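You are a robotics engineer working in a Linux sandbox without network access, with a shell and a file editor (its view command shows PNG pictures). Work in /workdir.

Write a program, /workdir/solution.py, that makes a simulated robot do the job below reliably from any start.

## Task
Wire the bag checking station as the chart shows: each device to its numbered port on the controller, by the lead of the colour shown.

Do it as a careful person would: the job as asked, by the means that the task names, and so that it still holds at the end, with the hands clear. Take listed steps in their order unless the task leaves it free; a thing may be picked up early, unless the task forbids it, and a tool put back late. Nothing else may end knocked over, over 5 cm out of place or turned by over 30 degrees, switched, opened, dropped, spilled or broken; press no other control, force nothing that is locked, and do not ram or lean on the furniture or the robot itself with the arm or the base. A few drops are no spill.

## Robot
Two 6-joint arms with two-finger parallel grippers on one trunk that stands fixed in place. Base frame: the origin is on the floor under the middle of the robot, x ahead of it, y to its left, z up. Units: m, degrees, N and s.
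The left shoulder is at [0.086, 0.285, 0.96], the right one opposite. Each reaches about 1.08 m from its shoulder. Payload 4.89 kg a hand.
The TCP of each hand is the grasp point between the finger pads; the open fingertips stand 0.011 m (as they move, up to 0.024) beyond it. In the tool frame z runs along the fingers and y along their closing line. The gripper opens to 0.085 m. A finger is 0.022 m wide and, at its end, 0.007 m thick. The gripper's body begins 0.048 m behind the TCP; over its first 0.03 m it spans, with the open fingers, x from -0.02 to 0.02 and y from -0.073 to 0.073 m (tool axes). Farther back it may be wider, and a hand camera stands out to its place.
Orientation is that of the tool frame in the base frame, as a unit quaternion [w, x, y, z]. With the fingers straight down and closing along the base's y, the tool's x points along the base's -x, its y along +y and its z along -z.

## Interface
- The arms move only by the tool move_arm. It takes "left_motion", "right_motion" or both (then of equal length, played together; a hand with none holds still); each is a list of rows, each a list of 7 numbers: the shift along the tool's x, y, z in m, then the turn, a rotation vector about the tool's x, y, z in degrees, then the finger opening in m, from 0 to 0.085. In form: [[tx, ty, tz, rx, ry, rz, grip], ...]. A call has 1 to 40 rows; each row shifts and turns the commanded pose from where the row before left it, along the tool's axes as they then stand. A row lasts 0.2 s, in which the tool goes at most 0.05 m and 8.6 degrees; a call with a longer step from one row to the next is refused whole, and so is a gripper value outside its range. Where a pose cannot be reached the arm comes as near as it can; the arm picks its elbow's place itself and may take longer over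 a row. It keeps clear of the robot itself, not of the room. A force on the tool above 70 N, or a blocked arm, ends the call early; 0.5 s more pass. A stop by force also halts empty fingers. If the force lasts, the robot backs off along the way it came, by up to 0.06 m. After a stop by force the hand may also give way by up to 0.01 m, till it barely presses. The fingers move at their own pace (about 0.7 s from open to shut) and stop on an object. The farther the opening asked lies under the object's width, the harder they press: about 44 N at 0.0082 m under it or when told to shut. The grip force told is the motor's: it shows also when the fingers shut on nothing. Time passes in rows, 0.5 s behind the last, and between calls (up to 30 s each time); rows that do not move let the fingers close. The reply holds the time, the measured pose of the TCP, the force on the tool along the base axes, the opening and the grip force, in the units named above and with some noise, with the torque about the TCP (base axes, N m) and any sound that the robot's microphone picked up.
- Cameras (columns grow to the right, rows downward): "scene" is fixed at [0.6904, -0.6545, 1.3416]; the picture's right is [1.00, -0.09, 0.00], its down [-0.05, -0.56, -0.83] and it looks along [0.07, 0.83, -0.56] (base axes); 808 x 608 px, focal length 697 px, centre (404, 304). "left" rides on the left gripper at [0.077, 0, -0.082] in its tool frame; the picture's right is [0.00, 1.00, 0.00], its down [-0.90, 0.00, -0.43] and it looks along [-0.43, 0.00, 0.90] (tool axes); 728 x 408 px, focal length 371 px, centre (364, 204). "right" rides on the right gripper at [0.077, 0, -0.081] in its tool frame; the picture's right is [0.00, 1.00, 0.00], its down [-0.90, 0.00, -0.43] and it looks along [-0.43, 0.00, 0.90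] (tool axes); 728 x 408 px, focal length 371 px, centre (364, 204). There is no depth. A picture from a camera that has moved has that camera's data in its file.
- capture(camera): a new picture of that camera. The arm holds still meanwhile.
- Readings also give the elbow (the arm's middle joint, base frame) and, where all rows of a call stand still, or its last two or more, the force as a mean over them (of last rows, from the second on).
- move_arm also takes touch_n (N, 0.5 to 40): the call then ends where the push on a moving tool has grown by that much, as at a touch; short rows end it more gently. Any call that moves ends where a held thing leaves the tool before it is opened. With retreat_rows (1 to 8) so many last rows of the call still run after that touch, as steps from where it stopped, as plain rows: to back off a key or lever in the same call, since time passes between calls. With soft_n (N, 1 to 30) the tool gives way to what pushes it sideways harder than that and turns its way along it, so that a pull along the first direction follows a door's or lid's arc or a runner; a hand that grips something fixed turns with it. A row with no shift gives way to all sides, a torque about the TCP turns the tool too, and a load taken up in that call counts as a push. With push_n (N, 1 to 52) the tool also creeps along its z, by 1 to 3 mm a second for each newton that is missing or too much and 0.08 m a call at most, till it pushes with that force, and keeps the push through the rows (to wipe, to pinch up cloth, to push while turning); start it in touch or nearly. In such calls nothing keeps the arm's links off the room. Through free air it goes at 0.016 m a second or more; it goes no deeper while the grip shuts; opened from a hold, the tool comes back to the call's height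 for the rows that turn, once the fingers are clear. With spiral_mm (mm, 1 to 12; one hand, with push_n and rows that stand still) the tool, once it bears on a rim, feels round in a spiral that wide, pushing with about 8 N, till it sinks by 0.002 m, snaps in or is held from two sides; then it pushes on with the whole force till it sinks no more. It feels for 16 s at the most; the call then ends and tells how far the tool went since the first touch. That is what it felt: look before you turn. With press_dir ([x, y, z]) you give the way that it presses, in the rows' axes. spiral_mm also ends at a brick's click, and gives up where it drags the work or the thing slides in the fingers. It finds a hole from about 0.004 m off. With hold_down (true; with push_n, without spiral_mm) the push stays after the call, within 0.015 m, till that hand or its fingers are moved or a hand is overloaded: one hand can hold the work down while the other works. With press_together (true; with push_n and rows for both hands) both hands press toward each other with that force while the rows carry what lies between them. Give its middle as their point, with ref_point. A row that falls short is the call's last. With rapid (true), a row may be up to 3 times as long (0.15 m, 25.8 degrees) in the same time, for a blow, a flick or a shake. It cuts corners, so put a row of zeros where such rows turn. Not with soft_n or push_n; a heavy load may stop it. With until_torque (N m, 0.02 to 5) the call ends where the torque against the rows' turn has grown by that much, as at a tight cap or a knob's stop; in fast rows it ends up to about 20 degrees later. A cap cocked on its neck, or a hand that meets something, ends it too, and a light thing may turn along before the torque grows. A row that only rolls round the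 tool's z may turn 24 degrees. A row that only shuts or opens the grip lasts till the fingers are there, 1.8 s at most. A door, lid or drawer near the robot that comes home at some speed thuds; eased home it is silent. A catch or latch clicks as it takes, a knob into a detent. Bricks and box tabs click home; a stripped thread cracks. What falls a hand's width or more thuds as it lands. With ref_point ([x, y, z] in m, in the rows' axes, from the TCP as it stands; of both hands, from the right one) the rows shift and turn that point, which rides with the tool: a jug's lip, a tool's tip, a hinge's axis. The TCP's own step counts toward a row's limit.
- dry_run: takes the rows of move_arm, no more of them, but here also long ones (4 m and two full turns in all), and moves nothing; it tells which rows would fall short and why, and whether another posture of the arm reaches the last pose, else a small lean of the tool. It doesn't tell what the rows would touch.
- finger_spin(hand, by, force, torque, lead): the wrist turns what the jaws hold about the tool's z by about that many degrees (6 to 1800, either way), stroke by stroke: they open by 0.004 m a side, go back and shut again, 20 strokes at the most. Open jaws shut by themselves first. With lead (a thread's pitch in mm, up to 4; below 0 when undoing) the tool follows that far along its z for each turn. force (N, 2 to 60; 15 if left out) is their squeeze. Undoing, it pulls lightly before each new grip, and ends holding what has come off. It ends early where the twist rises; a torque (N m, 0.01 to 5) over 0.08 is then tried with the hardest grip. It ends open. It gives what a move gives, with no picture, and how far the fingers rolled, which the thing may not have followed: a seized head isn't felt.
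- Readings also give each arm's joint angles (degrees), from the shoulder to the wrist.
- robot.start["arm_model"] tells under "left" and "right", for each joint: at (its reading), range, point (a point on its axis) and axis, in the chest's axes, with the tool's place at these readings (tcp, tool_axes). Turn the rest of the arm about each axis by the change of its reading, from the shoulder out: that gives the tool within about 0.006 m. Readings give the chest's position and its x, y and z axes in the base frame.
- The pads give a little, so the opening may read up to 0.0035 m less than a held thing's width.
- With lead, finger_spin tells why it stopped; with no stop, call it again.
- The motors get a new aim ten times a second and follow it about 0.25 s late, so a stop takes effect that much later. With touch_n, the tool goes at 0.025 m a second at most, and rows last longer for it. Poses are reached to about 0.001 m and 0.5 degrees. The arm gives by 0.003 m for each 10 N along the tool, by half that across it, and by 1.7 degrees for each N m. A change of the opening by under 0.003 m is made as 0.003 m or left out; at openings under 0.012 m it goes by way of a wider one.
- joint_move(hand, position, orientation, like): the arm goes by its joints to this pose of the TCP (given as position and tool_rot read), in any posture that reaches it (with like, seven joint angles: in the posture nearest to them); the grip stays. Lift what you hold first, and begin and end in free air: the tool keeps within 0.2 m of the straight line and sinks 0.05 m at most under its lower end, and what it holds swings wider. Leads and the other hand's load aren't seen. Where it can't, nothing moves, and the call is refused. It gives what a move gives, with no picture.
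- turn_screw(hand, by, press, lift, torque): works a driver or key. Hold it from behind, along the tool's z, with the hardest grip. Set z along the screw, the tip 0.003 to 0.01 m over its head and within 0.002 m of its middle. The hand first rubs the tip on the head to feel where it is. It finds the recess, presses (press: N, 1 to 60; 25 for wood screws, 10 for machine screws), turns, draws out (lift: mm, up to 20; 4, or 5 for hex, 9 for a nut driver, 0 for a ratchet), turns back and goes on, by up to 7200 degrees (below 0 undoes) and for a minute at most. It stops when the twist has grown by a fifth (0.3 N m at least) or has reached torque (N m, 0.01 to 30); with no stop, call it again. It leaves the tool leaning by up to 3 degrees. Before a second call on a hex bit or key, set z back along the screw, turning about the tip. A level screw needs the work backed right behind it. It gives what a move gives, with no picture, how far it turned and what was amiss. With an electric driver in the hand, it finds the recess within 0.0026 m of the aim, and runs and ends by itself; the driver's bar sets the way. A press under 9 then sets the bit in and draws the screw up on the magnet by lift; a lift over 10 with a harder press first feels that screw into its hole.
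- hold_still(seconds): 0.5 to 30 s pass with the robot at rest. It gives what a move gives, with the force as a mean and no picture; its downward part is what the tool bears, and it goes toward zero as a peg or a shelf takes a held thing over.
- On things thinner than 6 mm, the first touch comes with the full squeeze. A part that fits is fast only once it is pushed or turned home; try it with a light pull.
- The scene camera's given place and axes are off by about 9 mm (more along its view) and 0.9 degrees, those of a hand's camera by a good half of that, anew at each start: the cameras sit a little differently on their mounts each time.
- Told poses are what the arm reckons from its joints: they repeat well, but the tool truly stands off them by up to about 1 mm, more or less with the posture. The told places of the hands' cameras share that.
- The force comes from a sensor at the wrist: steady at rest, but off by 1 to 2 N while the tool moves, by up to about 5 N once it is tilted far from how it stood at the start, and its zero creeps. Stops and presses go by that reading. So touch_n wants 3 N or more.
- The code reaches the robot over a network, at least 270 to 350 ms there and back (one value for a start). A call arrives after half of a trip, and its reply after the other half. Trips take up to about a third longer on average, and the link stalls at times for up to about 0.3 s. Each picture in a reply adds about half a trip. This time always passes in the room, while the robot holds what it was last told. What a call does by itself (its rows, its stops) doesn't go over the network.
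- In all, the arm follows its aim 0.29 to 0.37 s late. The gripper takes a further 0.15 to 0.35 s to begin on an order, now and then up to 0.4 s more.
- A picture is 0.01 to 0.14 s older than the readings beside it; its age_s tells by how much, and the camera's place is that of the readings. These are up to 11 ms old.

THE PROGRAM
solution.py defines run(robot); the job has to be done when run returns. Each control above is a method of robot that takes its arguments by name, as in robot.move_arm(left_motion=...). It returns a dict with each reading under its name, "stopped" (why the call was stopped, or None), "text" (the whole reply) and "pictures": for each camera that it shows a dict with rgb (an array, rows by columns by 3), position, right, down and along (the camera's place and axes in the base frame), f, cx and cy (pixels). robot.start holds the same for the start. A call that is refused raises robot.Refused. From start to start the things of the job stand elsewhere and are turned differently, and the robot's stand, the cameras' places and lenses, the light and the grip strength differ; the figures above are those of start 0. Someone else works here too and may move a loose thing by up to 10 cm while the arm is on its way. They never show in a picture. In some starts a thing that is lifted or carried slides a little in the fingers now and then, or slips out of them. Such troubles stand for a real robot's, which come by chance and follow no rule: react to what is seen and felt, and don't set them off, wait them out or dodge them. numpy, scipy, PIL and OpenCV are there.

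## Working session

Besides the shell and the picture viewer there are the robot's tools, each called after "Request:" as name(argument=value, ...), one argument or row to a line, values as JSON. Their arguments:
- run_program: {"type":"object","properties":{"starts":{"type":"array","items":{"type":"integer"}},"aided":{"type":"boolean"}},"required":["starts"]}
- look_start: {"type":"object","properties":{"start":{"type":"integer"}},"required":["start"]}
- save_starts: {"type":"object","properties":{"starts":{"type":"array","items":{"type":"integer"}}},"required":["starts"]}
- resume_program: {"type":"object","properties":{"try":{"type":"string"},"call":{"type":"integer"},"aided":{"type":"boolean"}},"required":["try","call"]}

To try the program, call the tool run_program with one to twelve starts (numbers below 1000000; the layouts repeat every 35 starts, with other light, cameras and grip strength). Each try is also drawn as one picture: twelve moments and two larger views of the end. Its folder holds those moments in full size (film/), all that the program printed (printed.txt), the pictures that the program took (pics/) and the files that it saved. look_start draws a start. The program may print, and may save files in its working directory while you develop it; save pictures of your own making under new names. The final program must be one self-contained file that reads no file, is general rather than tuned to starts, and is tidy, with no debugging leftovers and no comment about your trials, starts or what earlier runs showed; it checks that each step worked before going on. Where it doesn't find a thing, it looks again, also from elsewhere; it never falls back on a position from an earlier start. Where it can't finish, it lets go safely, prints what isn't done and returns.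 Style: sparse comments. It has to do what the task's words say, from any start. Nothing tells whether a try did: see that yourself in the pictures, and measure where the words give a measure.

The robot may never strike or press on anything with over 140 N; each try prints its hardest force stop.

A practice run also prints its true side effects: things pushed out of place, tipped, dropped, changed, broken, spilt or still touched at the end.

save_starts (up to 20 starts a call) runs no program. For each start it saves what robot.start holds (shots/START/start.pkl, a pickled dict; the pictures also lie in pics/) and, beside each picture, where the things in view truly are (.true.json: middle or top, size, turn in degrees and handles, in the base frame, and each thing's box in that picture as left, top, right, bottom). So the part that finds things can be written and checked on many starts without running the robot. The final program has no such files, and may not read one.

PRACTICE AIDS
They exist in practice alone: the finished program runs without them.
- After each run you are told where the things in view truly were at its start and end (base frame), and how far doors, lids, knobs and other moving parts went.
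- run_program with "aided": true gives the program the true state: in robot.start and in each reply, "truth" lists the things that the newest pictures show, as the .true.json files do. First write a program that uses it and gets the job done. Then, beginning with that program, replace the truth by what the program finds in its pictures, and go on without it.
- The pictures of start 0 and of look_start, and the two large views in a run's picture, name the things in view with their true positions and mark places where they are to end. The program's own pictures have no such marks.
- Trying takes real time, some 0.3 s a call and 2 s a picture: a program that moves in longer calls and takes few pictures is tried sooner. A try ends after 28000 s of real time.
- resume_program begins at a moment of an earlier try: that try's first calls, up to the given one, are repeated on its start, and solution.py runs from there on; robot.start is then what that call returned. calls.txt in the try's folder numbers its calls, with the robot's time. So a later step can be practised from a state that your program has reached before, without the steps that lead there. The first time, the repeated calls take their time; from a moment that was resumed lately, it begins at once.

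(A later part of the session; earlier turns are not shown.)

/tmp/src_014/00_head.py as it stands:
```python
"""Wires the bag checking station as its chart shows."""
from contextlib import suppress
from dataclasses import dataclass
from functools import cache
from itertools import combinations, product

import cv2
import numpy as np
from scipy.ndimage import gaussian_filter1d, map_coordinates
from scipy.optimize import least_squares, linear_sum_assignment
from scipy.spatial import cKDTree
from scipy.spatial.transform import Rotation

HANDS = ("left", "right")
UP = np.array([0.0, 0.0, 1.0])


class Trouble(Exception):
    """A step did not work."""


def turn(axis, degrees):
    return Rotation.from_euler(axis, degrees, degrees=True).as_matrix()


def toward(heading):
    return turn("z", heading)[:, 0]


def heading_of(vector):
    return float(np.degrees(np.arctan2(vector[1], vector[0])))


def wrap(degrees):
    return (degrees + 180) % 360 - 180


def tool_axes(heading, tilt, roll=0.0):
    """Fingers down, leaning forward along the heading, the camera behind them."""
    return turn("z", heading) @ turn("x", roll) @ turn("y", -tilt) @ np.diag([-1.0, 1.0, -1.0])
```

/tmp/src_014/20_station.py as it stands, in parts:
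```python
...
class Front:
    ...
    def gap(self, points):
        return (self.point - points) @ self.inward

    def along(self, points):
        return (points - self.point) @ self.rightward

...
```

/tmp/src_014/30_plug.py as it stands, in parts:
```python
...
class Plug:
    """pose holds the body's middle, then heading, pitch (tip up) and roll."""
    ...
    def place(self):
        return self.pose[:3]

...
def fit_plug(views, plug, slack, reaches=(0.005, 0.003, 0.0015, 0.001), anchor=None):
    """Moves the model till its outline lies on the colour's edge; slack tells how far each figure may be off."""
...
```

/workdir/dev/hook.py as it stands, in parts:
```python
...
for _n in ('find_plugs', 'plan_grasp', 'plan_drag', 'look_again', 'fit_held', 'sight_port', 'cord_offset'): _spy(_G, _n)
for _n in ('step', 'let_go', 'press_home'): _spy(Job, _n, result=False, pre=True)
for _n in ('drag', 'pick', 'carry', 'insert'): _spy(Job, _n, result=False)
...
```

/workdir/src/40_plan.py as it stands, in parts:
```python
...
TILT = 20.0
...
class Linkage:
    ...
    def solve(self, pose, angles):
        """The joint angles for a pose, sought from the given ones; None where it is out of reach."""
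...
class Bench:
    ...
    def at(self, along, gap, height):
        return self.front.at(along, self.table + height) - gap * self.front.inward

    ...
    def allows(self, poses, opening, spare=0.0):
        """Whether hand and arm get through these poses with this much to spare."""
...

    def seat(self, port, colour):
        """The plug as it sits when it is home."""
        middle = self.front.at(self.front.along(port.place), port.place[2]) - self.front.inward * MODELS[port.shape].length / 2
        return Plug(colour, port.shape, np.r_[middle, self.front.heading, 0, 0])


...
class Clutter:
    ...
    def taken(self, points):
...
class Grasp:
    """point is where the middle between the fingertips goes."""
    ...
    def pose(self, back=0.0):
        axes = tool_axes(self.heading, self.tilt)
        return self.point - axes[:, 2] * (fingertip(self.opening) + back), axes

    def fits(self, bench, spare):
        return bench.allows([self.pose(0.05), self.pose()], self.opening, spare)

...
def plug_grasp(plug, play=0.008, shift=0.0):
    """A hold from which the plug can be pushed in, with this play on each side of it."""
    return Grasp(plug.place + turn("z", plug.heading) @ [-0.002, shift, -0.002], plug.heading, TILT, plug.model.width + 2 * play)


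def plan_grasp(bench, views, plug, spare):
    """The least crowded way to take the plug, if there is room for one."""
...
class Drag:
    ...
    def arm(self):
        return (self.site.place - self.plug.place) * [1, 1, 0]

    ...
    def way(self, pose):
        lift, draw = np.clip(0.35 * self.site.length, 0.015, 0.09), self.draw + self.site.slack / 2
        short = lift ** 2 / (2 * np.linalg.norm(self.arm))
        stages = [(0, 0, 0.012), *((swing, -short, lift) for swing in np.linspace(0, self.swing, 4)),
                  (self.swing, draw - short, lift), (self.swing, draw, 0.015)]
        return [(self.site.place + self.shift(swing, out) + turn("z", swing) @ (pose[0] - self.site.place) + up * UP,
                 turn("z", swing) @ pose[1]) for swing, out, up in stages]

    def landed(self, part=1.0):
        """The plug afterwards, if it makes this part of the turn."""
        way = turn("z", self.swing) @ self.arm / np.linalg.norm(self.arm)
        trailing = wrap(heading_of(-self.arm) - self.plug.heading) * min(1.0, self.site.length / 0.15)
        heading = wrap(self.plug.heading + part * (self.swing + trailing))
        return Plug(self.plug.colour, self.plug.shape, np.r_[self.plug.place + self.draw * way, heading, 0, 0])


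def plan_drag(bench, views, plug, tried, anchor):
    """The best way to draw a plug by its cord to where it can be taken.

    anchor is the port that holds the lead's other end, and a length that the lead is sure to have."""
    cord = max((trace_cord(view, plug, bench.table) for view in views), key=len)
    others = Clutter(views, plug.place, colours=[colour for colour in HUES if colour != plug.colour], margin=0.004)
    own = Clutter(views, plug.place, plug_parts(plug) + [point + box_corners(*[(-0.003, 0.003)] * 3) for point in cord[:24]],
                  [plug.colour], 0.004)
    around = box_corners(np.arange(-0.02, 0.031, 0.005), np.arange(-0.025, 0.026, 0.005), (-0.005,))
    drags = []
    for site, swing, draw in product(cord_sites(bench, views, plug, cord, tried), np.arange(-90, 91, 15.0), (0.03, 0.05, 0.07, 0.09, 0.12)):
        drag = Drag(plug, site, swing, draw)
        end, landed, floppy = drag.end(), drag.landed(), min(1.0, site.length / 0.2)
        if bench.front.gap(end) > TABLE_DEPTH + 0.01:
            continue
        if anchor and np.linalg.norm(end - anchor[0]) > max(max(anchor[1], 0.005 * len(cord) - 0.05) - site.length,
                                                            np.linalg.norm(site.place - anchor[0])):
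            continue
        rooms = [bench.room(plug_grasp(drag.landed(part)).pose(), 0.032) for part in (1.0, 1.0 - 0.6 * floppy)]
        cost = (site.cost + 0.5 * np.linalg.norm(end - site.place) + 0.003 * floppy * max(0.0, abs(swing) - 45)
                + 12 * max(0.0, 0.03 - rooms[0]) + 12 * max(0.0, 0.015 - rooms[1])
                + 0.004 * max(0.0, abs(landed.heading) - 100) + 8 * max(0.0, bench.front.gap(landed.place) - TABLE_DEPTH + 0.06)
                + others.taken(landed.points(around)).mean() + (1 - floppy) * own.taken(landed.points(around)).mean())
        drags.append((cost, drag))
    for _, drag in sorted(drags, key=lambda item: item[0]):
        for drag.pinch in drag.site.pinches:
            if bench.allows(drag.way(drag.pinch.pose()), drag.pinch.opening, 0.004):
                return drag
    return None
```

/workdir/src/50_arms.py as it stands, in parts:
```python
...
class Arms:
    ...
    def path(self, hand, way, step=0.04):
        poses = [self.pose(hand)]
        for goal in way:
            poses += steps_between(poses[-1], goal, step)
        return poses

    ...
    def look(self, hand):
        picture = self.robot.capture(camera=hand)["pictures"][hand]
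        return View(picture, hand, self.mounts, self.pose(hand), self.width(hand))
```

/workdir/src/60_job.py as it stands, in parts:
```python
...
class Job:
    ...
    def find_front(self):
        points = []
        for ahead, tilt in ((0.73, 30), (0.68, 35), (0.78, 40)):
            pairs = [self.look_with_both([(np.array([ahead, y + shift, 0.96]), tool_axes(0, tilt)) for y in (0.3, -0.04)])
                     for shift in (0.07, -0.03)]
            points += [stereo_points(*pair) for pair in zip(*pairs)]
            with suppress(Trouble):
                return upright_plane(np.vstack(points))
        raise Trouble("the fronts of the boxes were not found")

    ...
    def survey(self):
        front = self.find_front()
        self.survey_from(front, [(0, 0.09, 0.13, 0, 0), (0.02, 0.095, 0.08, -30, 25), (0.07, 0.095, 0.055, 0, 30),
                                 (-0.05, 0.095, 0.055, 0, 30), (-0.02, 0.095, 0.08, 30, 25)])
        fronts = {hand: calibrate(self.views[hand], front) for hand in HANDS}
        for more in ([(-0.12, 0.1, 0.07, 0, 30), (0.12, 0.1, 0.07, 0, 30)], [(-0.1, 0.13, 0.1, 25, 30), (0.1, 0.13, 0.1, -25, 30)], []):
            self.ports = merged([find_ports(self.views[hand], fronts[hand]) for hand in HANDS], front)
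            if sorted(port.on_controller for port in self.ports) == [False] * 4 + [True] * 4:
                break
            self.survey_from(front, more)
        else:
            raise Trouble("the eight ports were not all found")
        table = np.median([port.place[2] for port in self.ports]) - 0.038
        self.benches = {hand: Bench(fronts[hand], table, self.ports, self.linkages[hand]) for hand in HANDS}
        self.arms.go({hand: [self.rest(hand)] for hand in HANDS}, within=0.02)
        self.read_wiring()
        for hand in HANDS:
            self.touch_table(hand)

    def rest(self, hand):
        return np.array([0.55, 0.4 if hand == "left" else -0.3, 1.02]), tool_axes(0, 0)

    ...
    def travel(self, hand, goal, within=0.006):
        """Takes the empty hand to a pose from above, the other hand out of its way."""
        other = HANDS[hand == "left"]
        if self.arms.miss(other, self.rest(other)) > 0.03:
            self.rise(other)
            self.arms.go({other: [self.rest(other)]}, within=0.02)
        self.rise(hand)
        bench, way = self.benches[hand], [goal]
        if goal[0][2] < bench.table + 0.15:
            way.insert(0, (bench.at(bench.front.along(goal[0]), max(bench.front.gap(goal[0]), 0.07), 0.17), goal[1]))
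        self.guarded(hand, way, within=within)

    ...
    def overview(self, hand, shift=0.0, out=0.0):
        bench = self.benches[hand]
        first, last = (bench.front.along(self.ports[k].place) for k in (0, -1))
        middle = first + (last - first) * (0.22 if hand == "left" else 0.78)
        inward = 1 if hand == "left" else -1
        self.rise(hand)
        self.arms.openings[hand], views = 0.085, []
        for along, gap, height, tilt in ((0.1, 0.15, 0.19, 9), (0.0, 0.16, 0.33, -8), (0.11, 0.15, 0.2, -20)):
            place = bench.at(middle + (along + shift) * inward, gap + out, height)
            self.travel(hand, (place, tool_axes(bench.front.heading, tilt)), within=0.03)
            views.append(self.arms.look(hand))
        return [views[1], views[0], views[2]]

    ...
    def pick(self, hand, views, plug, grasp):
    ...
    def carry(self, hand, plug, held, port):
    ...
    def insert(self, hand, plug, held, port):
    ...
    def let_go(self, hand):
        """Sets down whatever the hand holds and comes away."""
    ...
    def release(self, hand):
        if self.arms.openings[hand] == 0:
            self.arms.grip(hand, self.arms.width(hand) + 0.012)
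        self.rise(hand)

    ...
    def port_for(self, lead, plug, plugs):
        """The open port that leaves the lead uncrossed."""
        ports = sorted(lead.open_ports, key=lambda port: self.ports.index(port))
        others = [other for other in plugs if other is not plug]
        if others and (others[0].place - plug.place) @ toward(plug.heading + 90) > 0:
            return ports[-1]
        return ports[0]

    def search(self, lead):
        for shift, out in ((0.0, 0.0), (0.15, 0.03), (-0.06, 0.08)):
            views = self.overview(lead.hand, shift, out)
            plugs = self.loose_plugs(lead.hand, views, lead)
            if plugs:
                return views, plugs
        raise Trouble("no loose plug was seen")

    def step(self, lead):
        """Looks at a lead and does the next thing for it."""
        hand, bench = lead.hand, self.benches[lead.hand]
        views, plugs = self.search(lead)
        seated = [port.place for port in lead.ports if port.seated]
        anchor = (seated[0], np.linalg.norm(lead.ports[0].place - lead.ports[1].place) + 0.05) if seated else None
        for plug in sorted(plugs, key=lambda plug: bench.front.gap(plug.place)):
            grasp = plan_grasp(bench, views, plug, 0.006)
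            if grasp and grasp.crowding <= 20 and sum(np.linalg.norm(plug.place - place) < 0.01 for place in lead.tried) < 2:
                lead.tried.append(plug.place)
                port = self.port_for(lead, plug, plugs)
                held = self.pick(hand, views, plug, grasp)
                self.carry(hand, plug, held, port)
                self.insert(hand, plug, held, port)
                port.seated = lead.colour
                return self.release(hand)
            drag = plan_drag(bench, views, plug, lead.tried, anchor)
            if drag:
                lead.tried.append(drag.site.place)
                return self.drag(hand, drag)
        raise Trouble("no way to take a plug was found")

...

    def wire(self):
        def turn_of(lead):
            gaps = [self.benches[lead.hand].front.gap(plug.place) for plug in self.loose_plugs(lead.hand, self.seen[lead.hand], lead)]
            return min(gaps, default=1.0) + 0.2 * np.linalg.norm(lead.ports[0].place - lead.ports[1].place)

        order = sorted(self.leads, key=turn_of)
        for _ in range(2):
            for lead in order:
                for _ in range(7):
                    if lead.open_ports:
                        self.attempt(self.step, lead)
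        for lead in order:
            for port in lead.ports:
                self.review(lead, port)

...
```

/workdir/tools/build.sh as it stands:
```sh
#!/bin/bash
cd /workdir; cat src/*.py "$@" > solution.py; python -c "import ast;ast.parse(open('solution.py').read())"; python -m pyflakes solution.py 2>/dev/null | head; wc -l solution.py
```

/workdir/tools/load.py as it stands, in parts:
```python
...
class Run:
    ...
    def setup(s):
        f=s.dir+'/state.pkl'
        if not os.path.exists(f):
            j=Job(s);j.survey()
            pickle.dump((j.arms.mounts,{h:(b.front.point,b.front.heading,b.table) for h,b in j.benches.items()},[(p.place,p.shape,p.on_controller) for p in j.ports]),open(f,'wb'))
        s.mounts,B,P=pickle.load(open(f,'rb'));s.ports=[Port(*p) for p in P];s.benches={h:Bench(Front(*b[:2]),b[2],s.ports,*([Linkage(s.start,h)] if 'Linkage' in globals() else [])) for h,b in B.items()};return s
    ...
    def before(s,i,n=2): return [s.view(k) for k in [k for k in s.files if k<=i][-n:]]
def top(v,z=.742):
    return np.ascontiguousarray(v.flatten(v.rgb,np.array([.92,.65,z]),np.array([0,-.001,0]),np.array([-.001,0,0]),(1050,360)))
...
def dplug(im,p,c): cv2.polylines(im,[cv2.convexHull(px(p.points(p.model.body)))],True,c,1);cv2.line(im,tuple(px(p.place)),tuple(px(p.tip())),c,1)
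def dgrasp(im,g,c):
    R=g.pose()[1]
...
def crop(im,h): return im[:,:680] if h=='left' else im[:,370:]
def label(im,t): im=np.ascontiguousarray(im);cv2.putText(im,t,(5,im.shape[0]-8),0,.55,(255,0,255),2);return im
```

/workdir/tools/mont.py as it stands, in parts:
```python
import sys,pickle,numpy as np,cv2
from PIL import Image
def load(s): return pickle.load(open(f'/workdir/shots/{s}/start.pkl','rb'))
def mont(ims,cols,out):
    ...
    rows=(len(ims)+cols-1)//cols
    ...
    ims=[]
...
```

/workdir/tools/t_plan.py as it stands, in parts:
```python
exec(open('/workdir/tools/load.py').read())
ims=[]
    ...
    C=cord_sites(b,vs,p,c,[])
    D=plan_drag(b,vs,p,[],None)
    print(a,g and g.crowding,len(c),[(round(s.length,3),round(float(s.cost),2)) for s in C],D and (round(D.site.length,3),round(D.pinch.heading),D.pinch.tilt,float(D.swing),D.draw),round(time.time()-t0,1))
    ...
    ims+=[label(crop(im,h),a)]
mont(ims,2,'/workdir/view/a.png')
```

```bash
cd /workdir; cat > tools/ed.py <<'E'
class Ed:
    def __init__(s,p): s.p='/workdir/'+p;s.s=open(s.p).read()
    def rep(s,a,b):
        assert s.s.count(a)==1,(s.s.count(a),a);s.s=s.s.replace(a,b);return s
    def between(s,a,b,new):
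        assert s.s.count(a)==1,(s.s.count(a),a);i=s.s.index(a);j=s.s.index(b,i) if b else len(s.s);s.s=s.s[:i]+new+s.s[j:];return s
    def save(s): open(s.p,'w').write(s.s)
E
python - <<'E'
import sys;sys.path.insert(0,'/workdir/tools');from ed import Ed
e=Ed('src/40_plan.py')
e.rep('''    def seat(self''','''    def serves(self, port):
        """Whether the arm reaches the port with some bend left in it."""
        return self.arm.solve(Grasp(port.place + 0.015 * self.front.inward, self.front.heading, TILT, 0.016).pose(), self.arm.home) is not None

    def seat(self''')
e.rep("def plan_drag(bench, views, plug, tried, anchor):","def plan_drag(bench, views, plug, takers, tried, anchor):")
e.rep("to where it can be taken.\n","to where one of the takers can get it.\n")
e.between("    for _, drag in sorted(drags",None,'''    best = (np.inf, None)
    for cost, drag in sorted(drags, key=lambda item: item[0]):
        if cost < best[0]:
            cost += 0.4 * (not any(plug_grasp(drag.landed()).fits(taker, 0.006) for taker in takers))
        if cost < best[0]:
            drag.pinch = next((pinch for pinch in drag.site.pinches if bench.allows(drag.way(pinch.pose()), pinch.opening, 0.004)), None)
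            best = (cost, drag) if drag.pinch else best
    return best[1]
''').save()
e=Ed('src/60_job.py')
e.rep('''        bench = self.benches[hand]
        self.arms.openings[hand] = 0.04
        self.travel(hand, grasp.pose(0.045))
''','''        bench = self.benches[hand]
        plug.pose[2] += bench.table - self.benches[views[0].hand].table
        self.arms.openings[hand] = 0.04
        self.travel(hand, grasp.pose(0.045))
''')
e.between("    def step(","    def wire(",'''    def hands_for(self, lead, port):
        return [hand for hand in (lead.hand, other_than(lead.hand)) if self.benches[hand].serves(port)]

    def connect(self, hand, views, plug, grasp, port):
        held = self.pick(hand, views, plug, grasp)
        self.carry(hand, plug, held, port)
        self.insert(hand, plug, held, port)
        port.seated = plug.colour
        self.release(hand)

    def step(self, lead):
        """Looks at a lead and does the next thing for it."""
        views, plugs = self.search(lead)
        seated = [port.place for port in lead.ports if port.seated]
        anchor = (seated[0], np.linalg.norm(lead.ports[0].place - lead.ports[1].place) + 0.05) if seated else None
        for plug in sorted(plugs, key=lambda plug: self.benches[lead.hand].front.gap(plug.place)):
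            port = self.port_for(lead, plug, plugs)
            hands = self.hands_for(lead, port)
            if sum(np.linalg.norm(plug.place - place) < 0.01 for place in lead.tried) < 2:
                for hand in hands:
                    grasp = plan_grasp(self.benches[hand], views, plug, 0.006)
                    if grasp and grasp.crowding <= 20:
                        lead.tried.append(plug.place)
                        return self.connect(hand, views, plug, grasp, port)
            drag = plan_drag(self.benches[lead.hand], views, plug, [self.benches[hand] for hand in hands], lead.tried, anchor)
            if drag:
                lead.tried.append(drag.site.place)
                return self.drag(lead.hand, drag)
        raise Trouble("no way to take a plug was found")

    def review(self, lead, port):
        """Looks whether a plug still sits right home."""
        hand = self.hands_for(lead, port)[0]
        bench, self.arms.openings[hand] = self.benches[hand], 0.085
        seat = bench.seat(port, lead.colour)
        self.travel(hand, (bench.at(bench.front.along(port.place), 0.06, 0.15), tool_axes(bench.front.heading, 10)), within=0.02)
        found = fit_plug([self.arms.look(hand)], seat, [0.004, 0.002, 0.0003, 5, 2, 2])
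        return found, bench.front.gap(found.place) - bench.front.gap(seat.place)

''')
e.rep('''        other = HANDS[hand == "left"]\n''','''        other = other_than(hand)\n''')
e.rep('''            with suppress(Trouble):
                self.let_go(lead.hand)
''','''            for hand in HANDS:
                with suppress(Trouble):
                    self.let_go(hand)
''')
e.rep("(0.15, 0.03), (-0.06, 0.08)","(0.09, 0.04), (-0.05, 0.08)")
e.save()
e=Ed('src/00_head.py')
e.rep('def turn(','''def other_than(hand):
    return HANDS[hand == "left"]


def turn(''').save()
Ed('tools/t_plan.py').rep("plan_drag(b,vs,p,[],None)","plan_drag(b,vs,p,[b],[],None)").save()
Ed('dev/hook.py').rep("('step', 'let_go', 'press_home')","('step', 'connect', 'press_home')").save()
E
cat > /tmp/t.py <<'E'
exec(open('/workdir/tools/load.py').read())
for run,dy in (('014_start0',0),('014_start6',0.05)):
    R=Run(run).setup();j=Job(R);j.benches=R.benches;j.ports=R.ports;P={h:j.rest(h) for h in HANDS}
    for p in j.ports:p.place[1]+=dy
    j.arms.pose=lambda h:P[h]
    j.arms.look=lambda h:None
    def go(ways,**k):
        for h,w in ways.items():P[h]=w[-1]
    j.arms.go=go;t=time.time()
    for h in HANDS:
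        b=j.benches[h];b.table=.74
        for a in ((0,0),(.09,.04),(-.05,.08)):
            try: j.overview(h,*a)
            except Trouble as e: print(run,h,a,e)
        print(h,[(int(b.serves(p)),int(b.allows([(b.at(b.front.along(p.place),.06,.15),tool_axes(0,10))],.085))) for p in R.ports])
E
python /tmp/t.py; python tools/t_plan.py 014_start0:104:red 014_start6:49:green; tools/build.sh dev/hook.py
```

```text
left [(1, 1), (1, 1), (1, 1), (1, 1), (1, 1), (1, 1), (1, 1), (0, 0)]
014_start0 right (0.09, 0.04) the arm has no room for its way
right [(0, 0), (0, 0), (0, 0), (0, 0), (1, 1), (1, 1), (1, 1), (1, 1)]
left [(1, 1), (1, 1), (1, 1), (1, 1), (1, 1), (1, 1), (1, 1), (0, 0)]
014_start6 right (0, 0) the arm has no room for its way
014_start6 right (0.09, 0.04) the arm has no room for its way
right [(0, 0), (0, 0), (0, 0), (0, 0), (0, 0), (1, 1), (1, 1), (1, 1)]
014_start0:104:red None 121 [(0.3, 0.39), (0.33, 0.49), (0.36, 0.64), (0.39, 0.79)] (0.3, 18, 30.0, 45.0, 0.03) 1.2
014_start6:49:green None 98 [(0.22, 0.27), (0.25, 0.38), (0.47, 1.71)] (0.22, 10, 30.0, -30.0, 0.12) 0.8
1593 solution.py
```

```bash
cd /workdir; python - <<'E'
import sys;sys.path.insert(0,'/workdir/tools');from ed import Ed
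e=Ed('src/60_job.py')
e.between("            place = bench.at(middle + (along + shift)","            views.append",'''            poses = [(bench.at(middle + (along + shift - back) * inward, gap + out + back / 2, height), tool_axes(bench.front.heading, tilt))
                     for back in (0.0, 0.02, 0.04, 0.07, 0.1)]
            self.travel(hand, next((pose for pose in poses if bench.allows([pose], 0.085)), poses[-1]), within=0.03)
''').save()
E
python /tmp/t.py;  tools/build.sh dev/hook.py
```

```text
left [(1, 1), (1, 1), (1, 1), (1, 1), (1, 1), (1, 1), (1, 1), (0, 0)]
right [(0, 0), (0, 0), (0, 0), (0, 0), (1, 1), (1, 1), (1, 1), (1, 1)]
left [(1, 1), (1, 1), (1, 1), (1, 1), (1, 1), (1, 1), (1, 1), (0, 0)]
right [(0, 0), (0, 0), (0, 0), (0, 0), (0, 0), (1, 1), (1, 1), (1, 1)]
1594 solution.py
```

Request:
run_program(
  starts=[0,1,6,9],
  aided=true,
)

```text
start 0: the program ran to its end; ended at 712 s after 322 calls; force stops 0; side effects: none; picture: runs/016_start0/film.png
truly, at the start (base frame, m): blue lead middle [0.76, 0.264, 0.743]; blue plug middle [0.68, 0.153, 0.747], turned 154.0 degrees; blue plug middle [0.723, 0.132, 0.747], turned 154.0 degrees; yellow lead middle [0.667, -0.148, 0.743]; yellow plug middle [0.681, 0.017, 0.747], turned -11.0 degrees; yellow plug middle [0.696, 0.01, 0.747], turned -3.0 degrees; red lead middle [0.846, 0.398, 0.743]; red plug middle [0.8, 0.25, 0.747], turned 155.0 degrees; red plug middle [0.843, 0.23, 0.747], turned 155.0 degrees; green lead middle [0.743, -0.09, 0.744]; green plug middle [0.823, 0.031, 0.747], turned -38.0 degrees; green plug middle [0.842, -0.011, 0.747], turned -34.0 degrees
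truly, at the end (base frame, m): blue lead middle [0.742, 0.259, 0.758]; blue plug middle [0.872, 0.185, 0.778], turned -90.0 degrees; blue plug middle [0.872, 0.315, 0.778], turned -90.0 degrees; yellow lead middle [0.741, -0.05, 0.755]; yellow plug middle [0.87, 0.135, 0.779], turned -89.0 degrees; yellow plug middle [0.87, -0.235, 0.779], turned -91.0 degrees; red lead middle [0.738, 0.261, 0.757]; red plug middle [0.87, 0.085, 0.778], turned -91.0 degrees; red plug middle [0.871, 0.455, 0.778], turned -89.0 degrees; green lead middle [0.789, -0.104, 0.763]; green plug middle [0.872, 0.035, 0.778], turned -89.0 degrees; green plug middle [0.872, -0.096, 0.778], turned -87.0 degrees; cracked wheel middle [0.771, -0.64, 0.824], turned -90.0 degrees

start 1: the program ran to its end; ended at 561 s after 265 calls; force stops 0; side effects: none; picture: runs/016_start1/film.png
truly, at the start (base frame, m): blue lead middle [0.627, 0.333, 0.743]; blue plug middle [0.634, 0.196, 0.747], turned -167.0 degrees; blue plug middle [0.681, 0.207, 0.747], turned -167.0 degrees; yellow lead middle [0.671, -0.067, 0.743]; yellow plug middle [0.662, 0.098, 0.747], turned -5.0 degrees; yellow plug middle [0.709, 0.094, 0.747], turned -5.0 degrees; red lead middle [0.717, 0.294, 0.743]; red plug middle [0.758, 0.134, 0.747], turned -157.0 degrees; red plug middle [0.803, 0.153, 0.747], turned -157.0 degrees; green lead middle [0.849, -0.069, 0.743]; green plug middle [0.806, 0.057, 0.747], turned 16.0 degrees; green plug middle [0.852, 0.07, 0.747], turned 16.0 degrees
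truly, at the end (base frame, m): blue lead middle [0.742, 0.259, 0.759]; blue plug middle [0.873, 0.185, 0.778], turned -90.0 degrees; blue plug middle [0.872, 0.315, 0.778], turned -90.0 degrees; yellow lead middle [0.739, -0.051, 0.759]; yellow plug middle [0.87, 0.135, 0.779], turned -89.0 degrees; yellow plug middle [0.87, -0.235, 0.779], turned -90.0 degrees; red lead middle [0.74, 0.269, 0.756]; red plug middle [0.87, 0.085, 0.778], turned -90.0 degrees; red plug middle [0.871, 0.455, 0.778], turned -90.0 degrees; green lead middle [0.742, -0.026, 0.758]; green plug middle [0.872, 0.035, 0.778], turned -89.0 degrees; green plug middle [0.872, -0.095, 0.778], turned -90.0 degrees; cracked wheel middle [0.771, -0.64, 0.824], turned -90.0 degrees

start 6: the program ran to its end; ended at 948 s after 476 calls; force stops 0; side effects: none; picture: runs/016_start6/film.png
truly, at the start (base frame, m): blue lead middle [0.776, 0.292, 0.743]; blue plug middle [0.696, 0.18, 0.747], turned 154.0 degrees; blue plug middle [0.739, 0.159, 0.747], turned 154.0 degrees; yellow lead middle [0.598, -0.078, 0.731]; yellow plug middle [0.656, 0.075, 0.747], turned -33.0 degrees; yellow plug middle [0.698, 0.049, 0.747], turned -32.0 degrees; red lead middle [0.86, 0.343, 0.743]; red plug middle [0.827, 0.202, 0.747], turned 144.0 degrees; red plug middle [0.866, 0.174, 0.747], turned 145.0 degrees; green lead middle [0.849, -0.176, 0.743]; green plug middle [0.816, -0.045, 0.747], turned 6.0 degrees; green plug middle [0.864, -0.039, 0.747], turned 6.0 degrees
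truly, at the end (base frame, m): blue plug middle [0.651, 0.36, 0.747], turned -54.0 degrees; blue plug middle [0.663, 0.343, 0.748], turned -76.0 degrees; yellow lead middle [0.736, -0.055, 0.761]; yellow plug middle [0.87, 0.134, 0.778], turned -85.0 degrees; yellow plug middle [0.869, -0.234, 0.778], turned -90.0 degrees; red lead middle [0.717, 0.23, 0.767]; red plug middle [0.868, 0.086, 0.778], turned 88.0 degrees; red plug middle [0.754, 0.444, 0.747], turned 174.0 degrees; green lead middle [0.737, 0.039, 0.75]; green plug middle [0.826, -0.053, 0.747], turned -138.0 degrees; green plug middle [0.872, 0.035, 0.779], turned -90.0 degrees
green lead: a move was stopped: stopped in row 6 (right hand): the force on the tool changed by as much as was asked; the commanded pose now lies on the row's line, as far along as the tool got
green lead: no way to take a plug was found
green lead: no way to take a plug was found
green lead: no way to take a plug was found
green lead: no way to take a plug was found
blue lead: no way to take a plug was found
blue lead: no way to take a plug was found
green lead: a move was stopped: stopped in row 6 (right hand): the force on the tool changed by as much as was asked; the commanded pose now lies on the row's line, as far along as the tool got
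blue lead: no way to take a plug was found
blue lead: no way to take a plug was found
blue lead: no way to take a plug was found
blue lead: no way to take a plug was found
blue lead: no way to take a plug was found
blue lead: no way to take a plug was found
blue lead: no way to take a plug was found
Not done: the blue lead

start 9: the program ran to its end; ended at 579 s after 273 calls; force stops 0; side effects: none; picture: runs/016_start9/film.png
truly, at the start (base frame, m): blue lead middle [0.682, 0.39, 0.743]; blue plug middle [0.691, 0.253, 0.747], turned -166.0 degrees; blue plug middle [0.738, 0.265, 0.747], turned -166.0 degrees; yellow lead middle [0.663, -0.071, 0.743]; yellow plug middle [0.637, 0.092, 0.747], turned 1.0 degrees; yellow plug middle [0.685, 0.093, 0.747], turned 1.0 degrees; red lead middle [0.827, 0.35, 0.743]; red plug middle [0.808, 0.186, 0.747], turned -178.0 degrees; red plug middle [0.856, 0.187, 0.747], turned -178.0 degrees; green lead middle [0.832, -0.139, 0.743]; green plug middle [0.764, -0.023, 0.747], turned 24.0 degrees; green plug middle [0.808, -0.003, 0.747], turned 24.0 degrees
truly, at the end (base frame, m): blue lead middle [0.742, 0.258, 0.759]; blue plug middle [0.872, 0.185, 0.779], turned -90.0 degrees; blue plug middle [0.872, 0.315, 0.778], turned -90.0 degrees; yellow lead middle [0.739, -0.051, 0.76]; yellow plug middle [0.87, 0.135, 0.779], turned -89.0 degrees; yellow plug middle [0.87, -0.235, 0.779], turned -90.0 degrees; red lead middle [0.739, 0.269, 0.758]; red plug middle [0.87, 0.085, 0.779], turned -91.0 degrees; red plug middle [0.87, 0.455, 0.778], turned -89.0 degrees; green lead middle [0.741, -0.031, 0.758]; green plug middle [0.872, 0.034, 0.778], turned -87.0 degrees; green plug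 middle [0.872, -0.095, 0.778], turned -90.0 degrees
```

```bash
cd /workdir; cat > tools/tr.sh <<'E'
#!/bin/bash
# short trace
for r in "$@"; do echo "== $r"; grep -E "STEP|CONNECT|plan_drag|!!|PRESS|END|find_plugs" runs/$r/trace.txt | sed -E 's/,0\.74[0-9]+ / /g; s/ r-?[0-9]+ f/ f/g; s/(0\.[0-9]{3})[0-9]/\1/g; s/find_plugs  -> //; s/ +/ /g; s/plan_drag -> //; s/(CONNECT \w+) .* (G\(.*)/\1 \2/' | awk '/STEP/{s=$0;next} {print}' | uniq | cut -c1-150; done
E
chmod +x tools/tr.sh; tools/tr.sh 016_start6 | head -70; grep review runs/016_start{0,1,6,9}/trace.txt | sed -E 's/.*review //' | awk '{print $1,$(NF-1),$NF}' | tr '\n' ';'
```

```text
== 016_start6
 43 b(0.739,0.160 h-116 p1 f0.95) b(0.695,0.181 h-116 p2 f0.93) 
 43 y(0.657,0.073 h58 p-2 f0.94) y(0.698,0.047 h57 p-4 f0.90) 
 43 r(0.825,0.201 h-126 p2 f0.96) r(0.864,0.173 h-126 p2 f0.95) 
 43 g(0.865,-0.043 h98 p2 f0.95) g(0.817,-0.048 h96 p-1 f0.92) 
 49 g(0.865,-0.043 h99 p5 f0.96) g(0.817,-0.048 h97 p-0 f0.94) 
 49 D(s0.220 G(0.866,-0.276 h9 t30 w0.016 c0.0) swing-30 draw0.12 -> g(0.802,-0.145 h58 p0 f0.00)) 
 63 g(0.805,-0.153 h64 p-1 f0.91) g(0.767,-0.138 h61 p-2 f0.90) 
 63 CONNECT right G(0.804,-0.155 h64 t20 w0.032 c0) P(-0.097,0.778)
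 85 g(0.847,-0.091 h-13 p-3 f0.65) 
 85 D(s0.040 G(0.786,-0.078 h-12 t0 w0.016 c0.0) swing-15 draw0.03 -> g(0.820,-0.077 h-28 p0 f0.00)) 
 91 !! drag a move was stopped: stopped in row 6 (right hand): the force on the tool changed by as much as was asked; the commanded pose now lies on t
101 g(0.860,-0.090 h157 p1 f0.52) 
101 None 
101 !! step no way to take a plug was found
107 g(0.859,-0.090 h157 p1 f0.54) 
107 None 
107 !! step no way to take a plug was found
113 g(0.859,-0.090 h156 p1 f0.50) 
113 None 
113 !! step no way to take a plug was found
119 g(0.860,-0.090 h156 p0 f0.53) 
119 None 
119 !! step no way to take a plug was found
126 r(0.864,0.173 h-125 p-0 f0.96) r(0.825,0.201 h-126 p1 f0.96) 
126 D(s0.290 G(0.858,0.466 h-5 t30 w0.016 c0.0) swing45 draw0.05 -> r(0.827,0.207 h-42 p0 f0.00)) 
140 r(0.827,0.222 h-76 p-0 f0.95) r(0.793,0.223 h-62 p-3 f0.93) 
140 D(s0.020 G(0.811,0.261 h-41 t0 w0.016 c0.0) swing0 draw0.09 -> r(0.791,0.304 h-75 p0 f0.00)) 
154 r(0.788,0.222 h-65 p-2 f0.90) r(0.796,0.305 h-82 p2 f0.89) 
154 D(s0.050 G(0.759,0.365 h-37 t0 w0.016 c0.0) swing15 draw0.09 -> r(0.730,0.366 h-59 p0 f0.00)) 
168 r(0.740,0.377 h-62 p2 f0.95) r(0.786,0.226 h-60 p-2 f0.93) 
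168 D(s0.030 G(0.758,0.273 h-43 t0 w0.016 c0.0) swing45 draw0.12 -> r(0.669,0.254 h-15 p0 f0.00)) 
182 r(0.671,0.257 h2 p1 f0.98) r(0.735,0.359 h20 p-20 f0.69) 
182 CONNECT left G(0.733,0.359 h20 t20 w0.030 c0) P(0.455,0.776)
202 r(0.660,0.236 h-24 p0 f0.97) 
202 CONNECT left G(0.658,0.237 h-24 t20 w0.030 c0) P(0.084,0.776)
222 b(0.696,0.181 h-115 p2 f0.84) b(0.739,0.161 h-114 p0 f0.67) 
222 D(s0.020 G(0.758,0.202 h67 t0 w0.016 c0.0) swing15 draw0.07 -> b(0.751,0.230 h-99 p0 f0.00)) 
236 b(0.716,0.205 h-108 p-1 f0.95) b(0.746,0.220 h-118 p-1 f0.64) 
236 D(s0.020 G(0.768,0.260 h65 t0 w0.016 c0.0) swing60 draw0.12 -> b(0.685,0.324 h-58 p0 f0.00)) 
250 b(0.711,0.305 h-76 p2 f0.96) b(0.683,0.310 h-80 p-2 f0.93) 
250 D(s0.020 G(0.701,0.349 h-76 t0 w0.016 c0.0) swing-15 draw0.05 -> b(0.712,0.355 h-91 p0 f0.00)) 
264 b(0.688,0.352 h-90 p-2 f0.95) b(0.715,0.353 h-87 p1 f0.91) 
264 D(s0.180 G(0.669,0.560 h97 t30 w0.016 c0.0) swing15 draw0.03 -> b(0.701,0.379 h-62 p0 f0.00)) 
278 b(0.696,0.378 h-63 p2 f0.46) b(0.681,0.365 h-78 p-0 f0.46) 
278 D(s0.030 G(0.670,0.427 h-62 t0 w0.016 c0.0) swing90 draw0.05 -> b(0.652,0.354 h27 p0 f0.00)) 
292 b(0.648,0.359 h34 p3 f0.56) b(0.661,0.343 h12 p-3 f0.42) 
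292 None 
292 !! step no way to take a plug was found
298 b(0.648,0.358 h35 p-0 f0.54) b(0.661,0.342 h13 p-5 f0.45) 
298 None 
298 !! step no way to take a plug was found
305 y(0.654,0.075 h56 p-3 f0.95) y(0.694,0.048 h52 p-3 f0.94) 
305 CONNECT right G(0.693,0.047 h52 t20 w0.030 c0) P(-0.237,0.778)
325 y(0.656,0.077 h50 p-2 f0.95) 
325 CONNECT left G(0.656,0.075 h50 t20 w0.030 c0) P(0.134,0.776)
347 g(0.859,-0.090 h-24 p-2 f0.50) 
347 D(s0.040 G(0.804,-0.062 h-30 t0 w0.016 c0.0) swing-15 draw0.07 -> g(0.807,-0.043 h-39 p0 f0.00)) 
353 !! drag a move was stopped: stopped in row 6 (right hand): the force on the tool changed by as much as was asked; the commanded pose now lies on t
363 g(0.882,-0.093 h-15 p2 f0.84) 
363 D(s0.090 G(0.778,-0.052 h-25 t0 w0.016 c0.0) swing30 draw0.09 -> g(0.793,-0.106 h11 p0 f0.00)) 
377 g(0.797,-0.094 h3 p-3 f0.79) 
377 D(s0.030 G(0.744,-0.098 h-1 t0 w0.016 c0.0) swing-75 draw0.03 -> g(0.787,-0.065 h-72 p0 f0.00)) 
391 g(0.800,-0.128 h-16 p-4 f0.90) 
391 CONNECT right G(0.798,-0.128 h-16 t20 w0.032 c0) P(0.033,0.778)
413 b(0.661,0.342 h13 p-4 f0.66) b(0.649,0.358 h34 p2 f0.62) 
413 None 
413 !! step no way to take a plug was found
419 b(0.661,0.342 h13 p-4 f0.66) b(0.649,0.358 h35 p2 f0.59) 
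419 None 
green f0.95) -0.0000;green f0.97) 0.0001;red f1.00) 0.0004;red f0.98) -0.0000;blue f0.99) -0.0002;blue f0.99) -0.0005;yellow f0.99) -0.0006;yellow f0.96) -0.0003;green f0.99) -0.0005;green f0.98) -0.0003;red f0.99) 0.0008;red f0.97) -0.0001;blue f0.98) -0.0002;blue f0.97) 0.0004;yellow f0.99) -0.0003;yellow f0.98) 0.0001;green f0.98) -0.0005;green f0.00) 0.0000;red f1.00) 0.0019;red f0.00) 0.0000;blue f0.00) 0.0000;blue f0.00) 0.0000;yellow f0.99) -0.0002;yellow f0.97) 0.0016;green f0.99) -0.0000;green f0.98) 0.0000;red f1.00) -0.0003;red f0.99) -0.0003;blue f0.99) -0.0002;blue f0.97) -0.0002;yellow f0.99) -0.0001;yellow f0.98) -0.0003;
```

View /workdir/runs/016_start6/film.png

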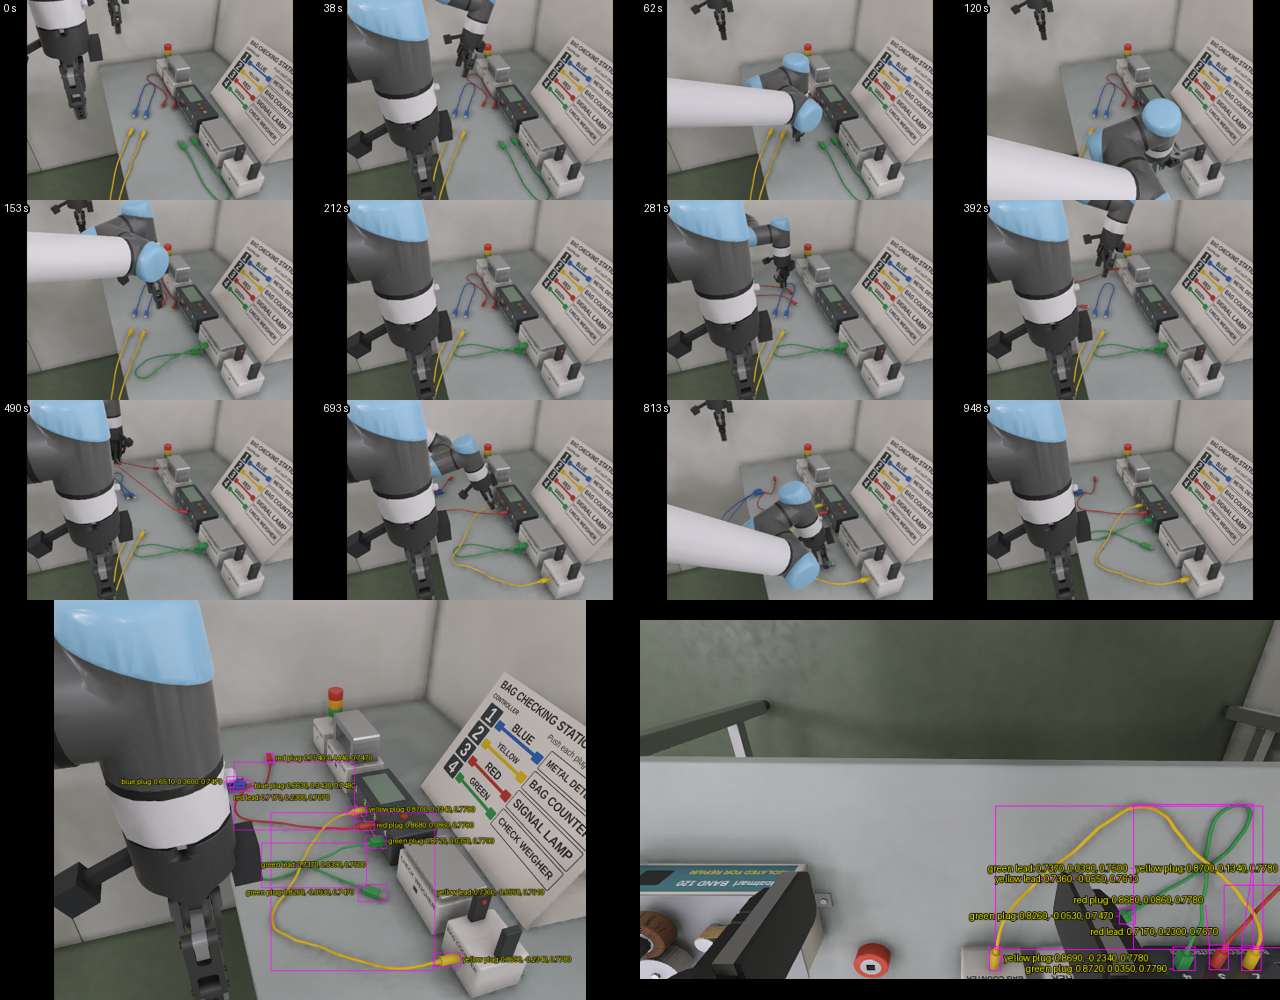

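```bash
cd /workdir; cat > tools/t_steps.py <<'E'
# overview pictures (flattened) at each step of a run: t_steps.py run [from] [to]
exec(open('/workdir/tools/load.py').read())
import re
ims=[]
for arg in sys.argv[1:]:
    run,*ab=arg.split(':');a,b=(list(map(int,ab))+[0,9999])[:2] if len(ab)!=1 else (int(ab[0]),9999)
    R=Run(run).setup();L=open(R.dir+'/trace.txt').read().split('\n');last=None
    for i,l in enumerate(L):
        if 'find_plugs' in l and i and not ('LEADS' in ' '.join(L[max(0,i-4):i]) and 'STEP' not in ' '.join(L[max(0,i-2):i])):
            n=int(l.split()[0])
            key=re.sub(r'(0\.\d\d)\d\d|h\S+ p\S+ r\S+ f\S+',r'\1',l[4:])
            if not a<=n<=b or key==last: continue
            last=key;v=R.before(n,3)[1];im=top(v);t=''
            for m in re.finditer(r'\w\(([-.\d]+),([-.\d]+),([-.\d]+) h(\S+)',l): dplug(im,Plug('red','round',np.array([*map(float,m.groups()),0,0])),(255,255,255))
            for m in L[i+1:i+9]:
                if 'STEP' in m: break
                if 'plan_drag' in m and 'D(' in m:
                    g=re.search(r'G\(([-.\d]+),([-.\d]+) h(\S+) t(\S+)',m);x,y,h,ti=map(float,g.groups());dgrasp(im,Grasp(np.array([x,y,.74]),h,ti,.016),(255,255,0))
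                    q=re.search(r'-> \w\(([-.\d]+),([-.\d]+),([-.\d]+) h(\S+)',m);dplug(im,Plug('red','round',np.array([*map(float,q.groups()),0,0])),(255,128,0));t=' '.join(re.search(r'(swing\S+) (draw\S+)',m).groups());break
                if 'CONNECT' in m: g=re.search(r'G\(([-.\d]+),([-.\d]+) h(\S+) t(\S+) w(\S+)',m);x,y,h,ti,w=map(float,g.groups());dgrasp(im,Grasp(np.array([x,y,.74]),h,ti,w),(0,0,0));t=m.split()[2]+' '+m.split()[-1];break
            ims.append(label(cv2.resize(crop(im,v.hand),None,fx=.75,fy=.75,interpolation=cv2.INTER_AREA),f'{run[-2:]}:{n} {t}'))
mont(ims,3,'/workdir/view/a.png')
E
python tools/t_steps.py 016_start6:0:395
```

```text
(no output)
```

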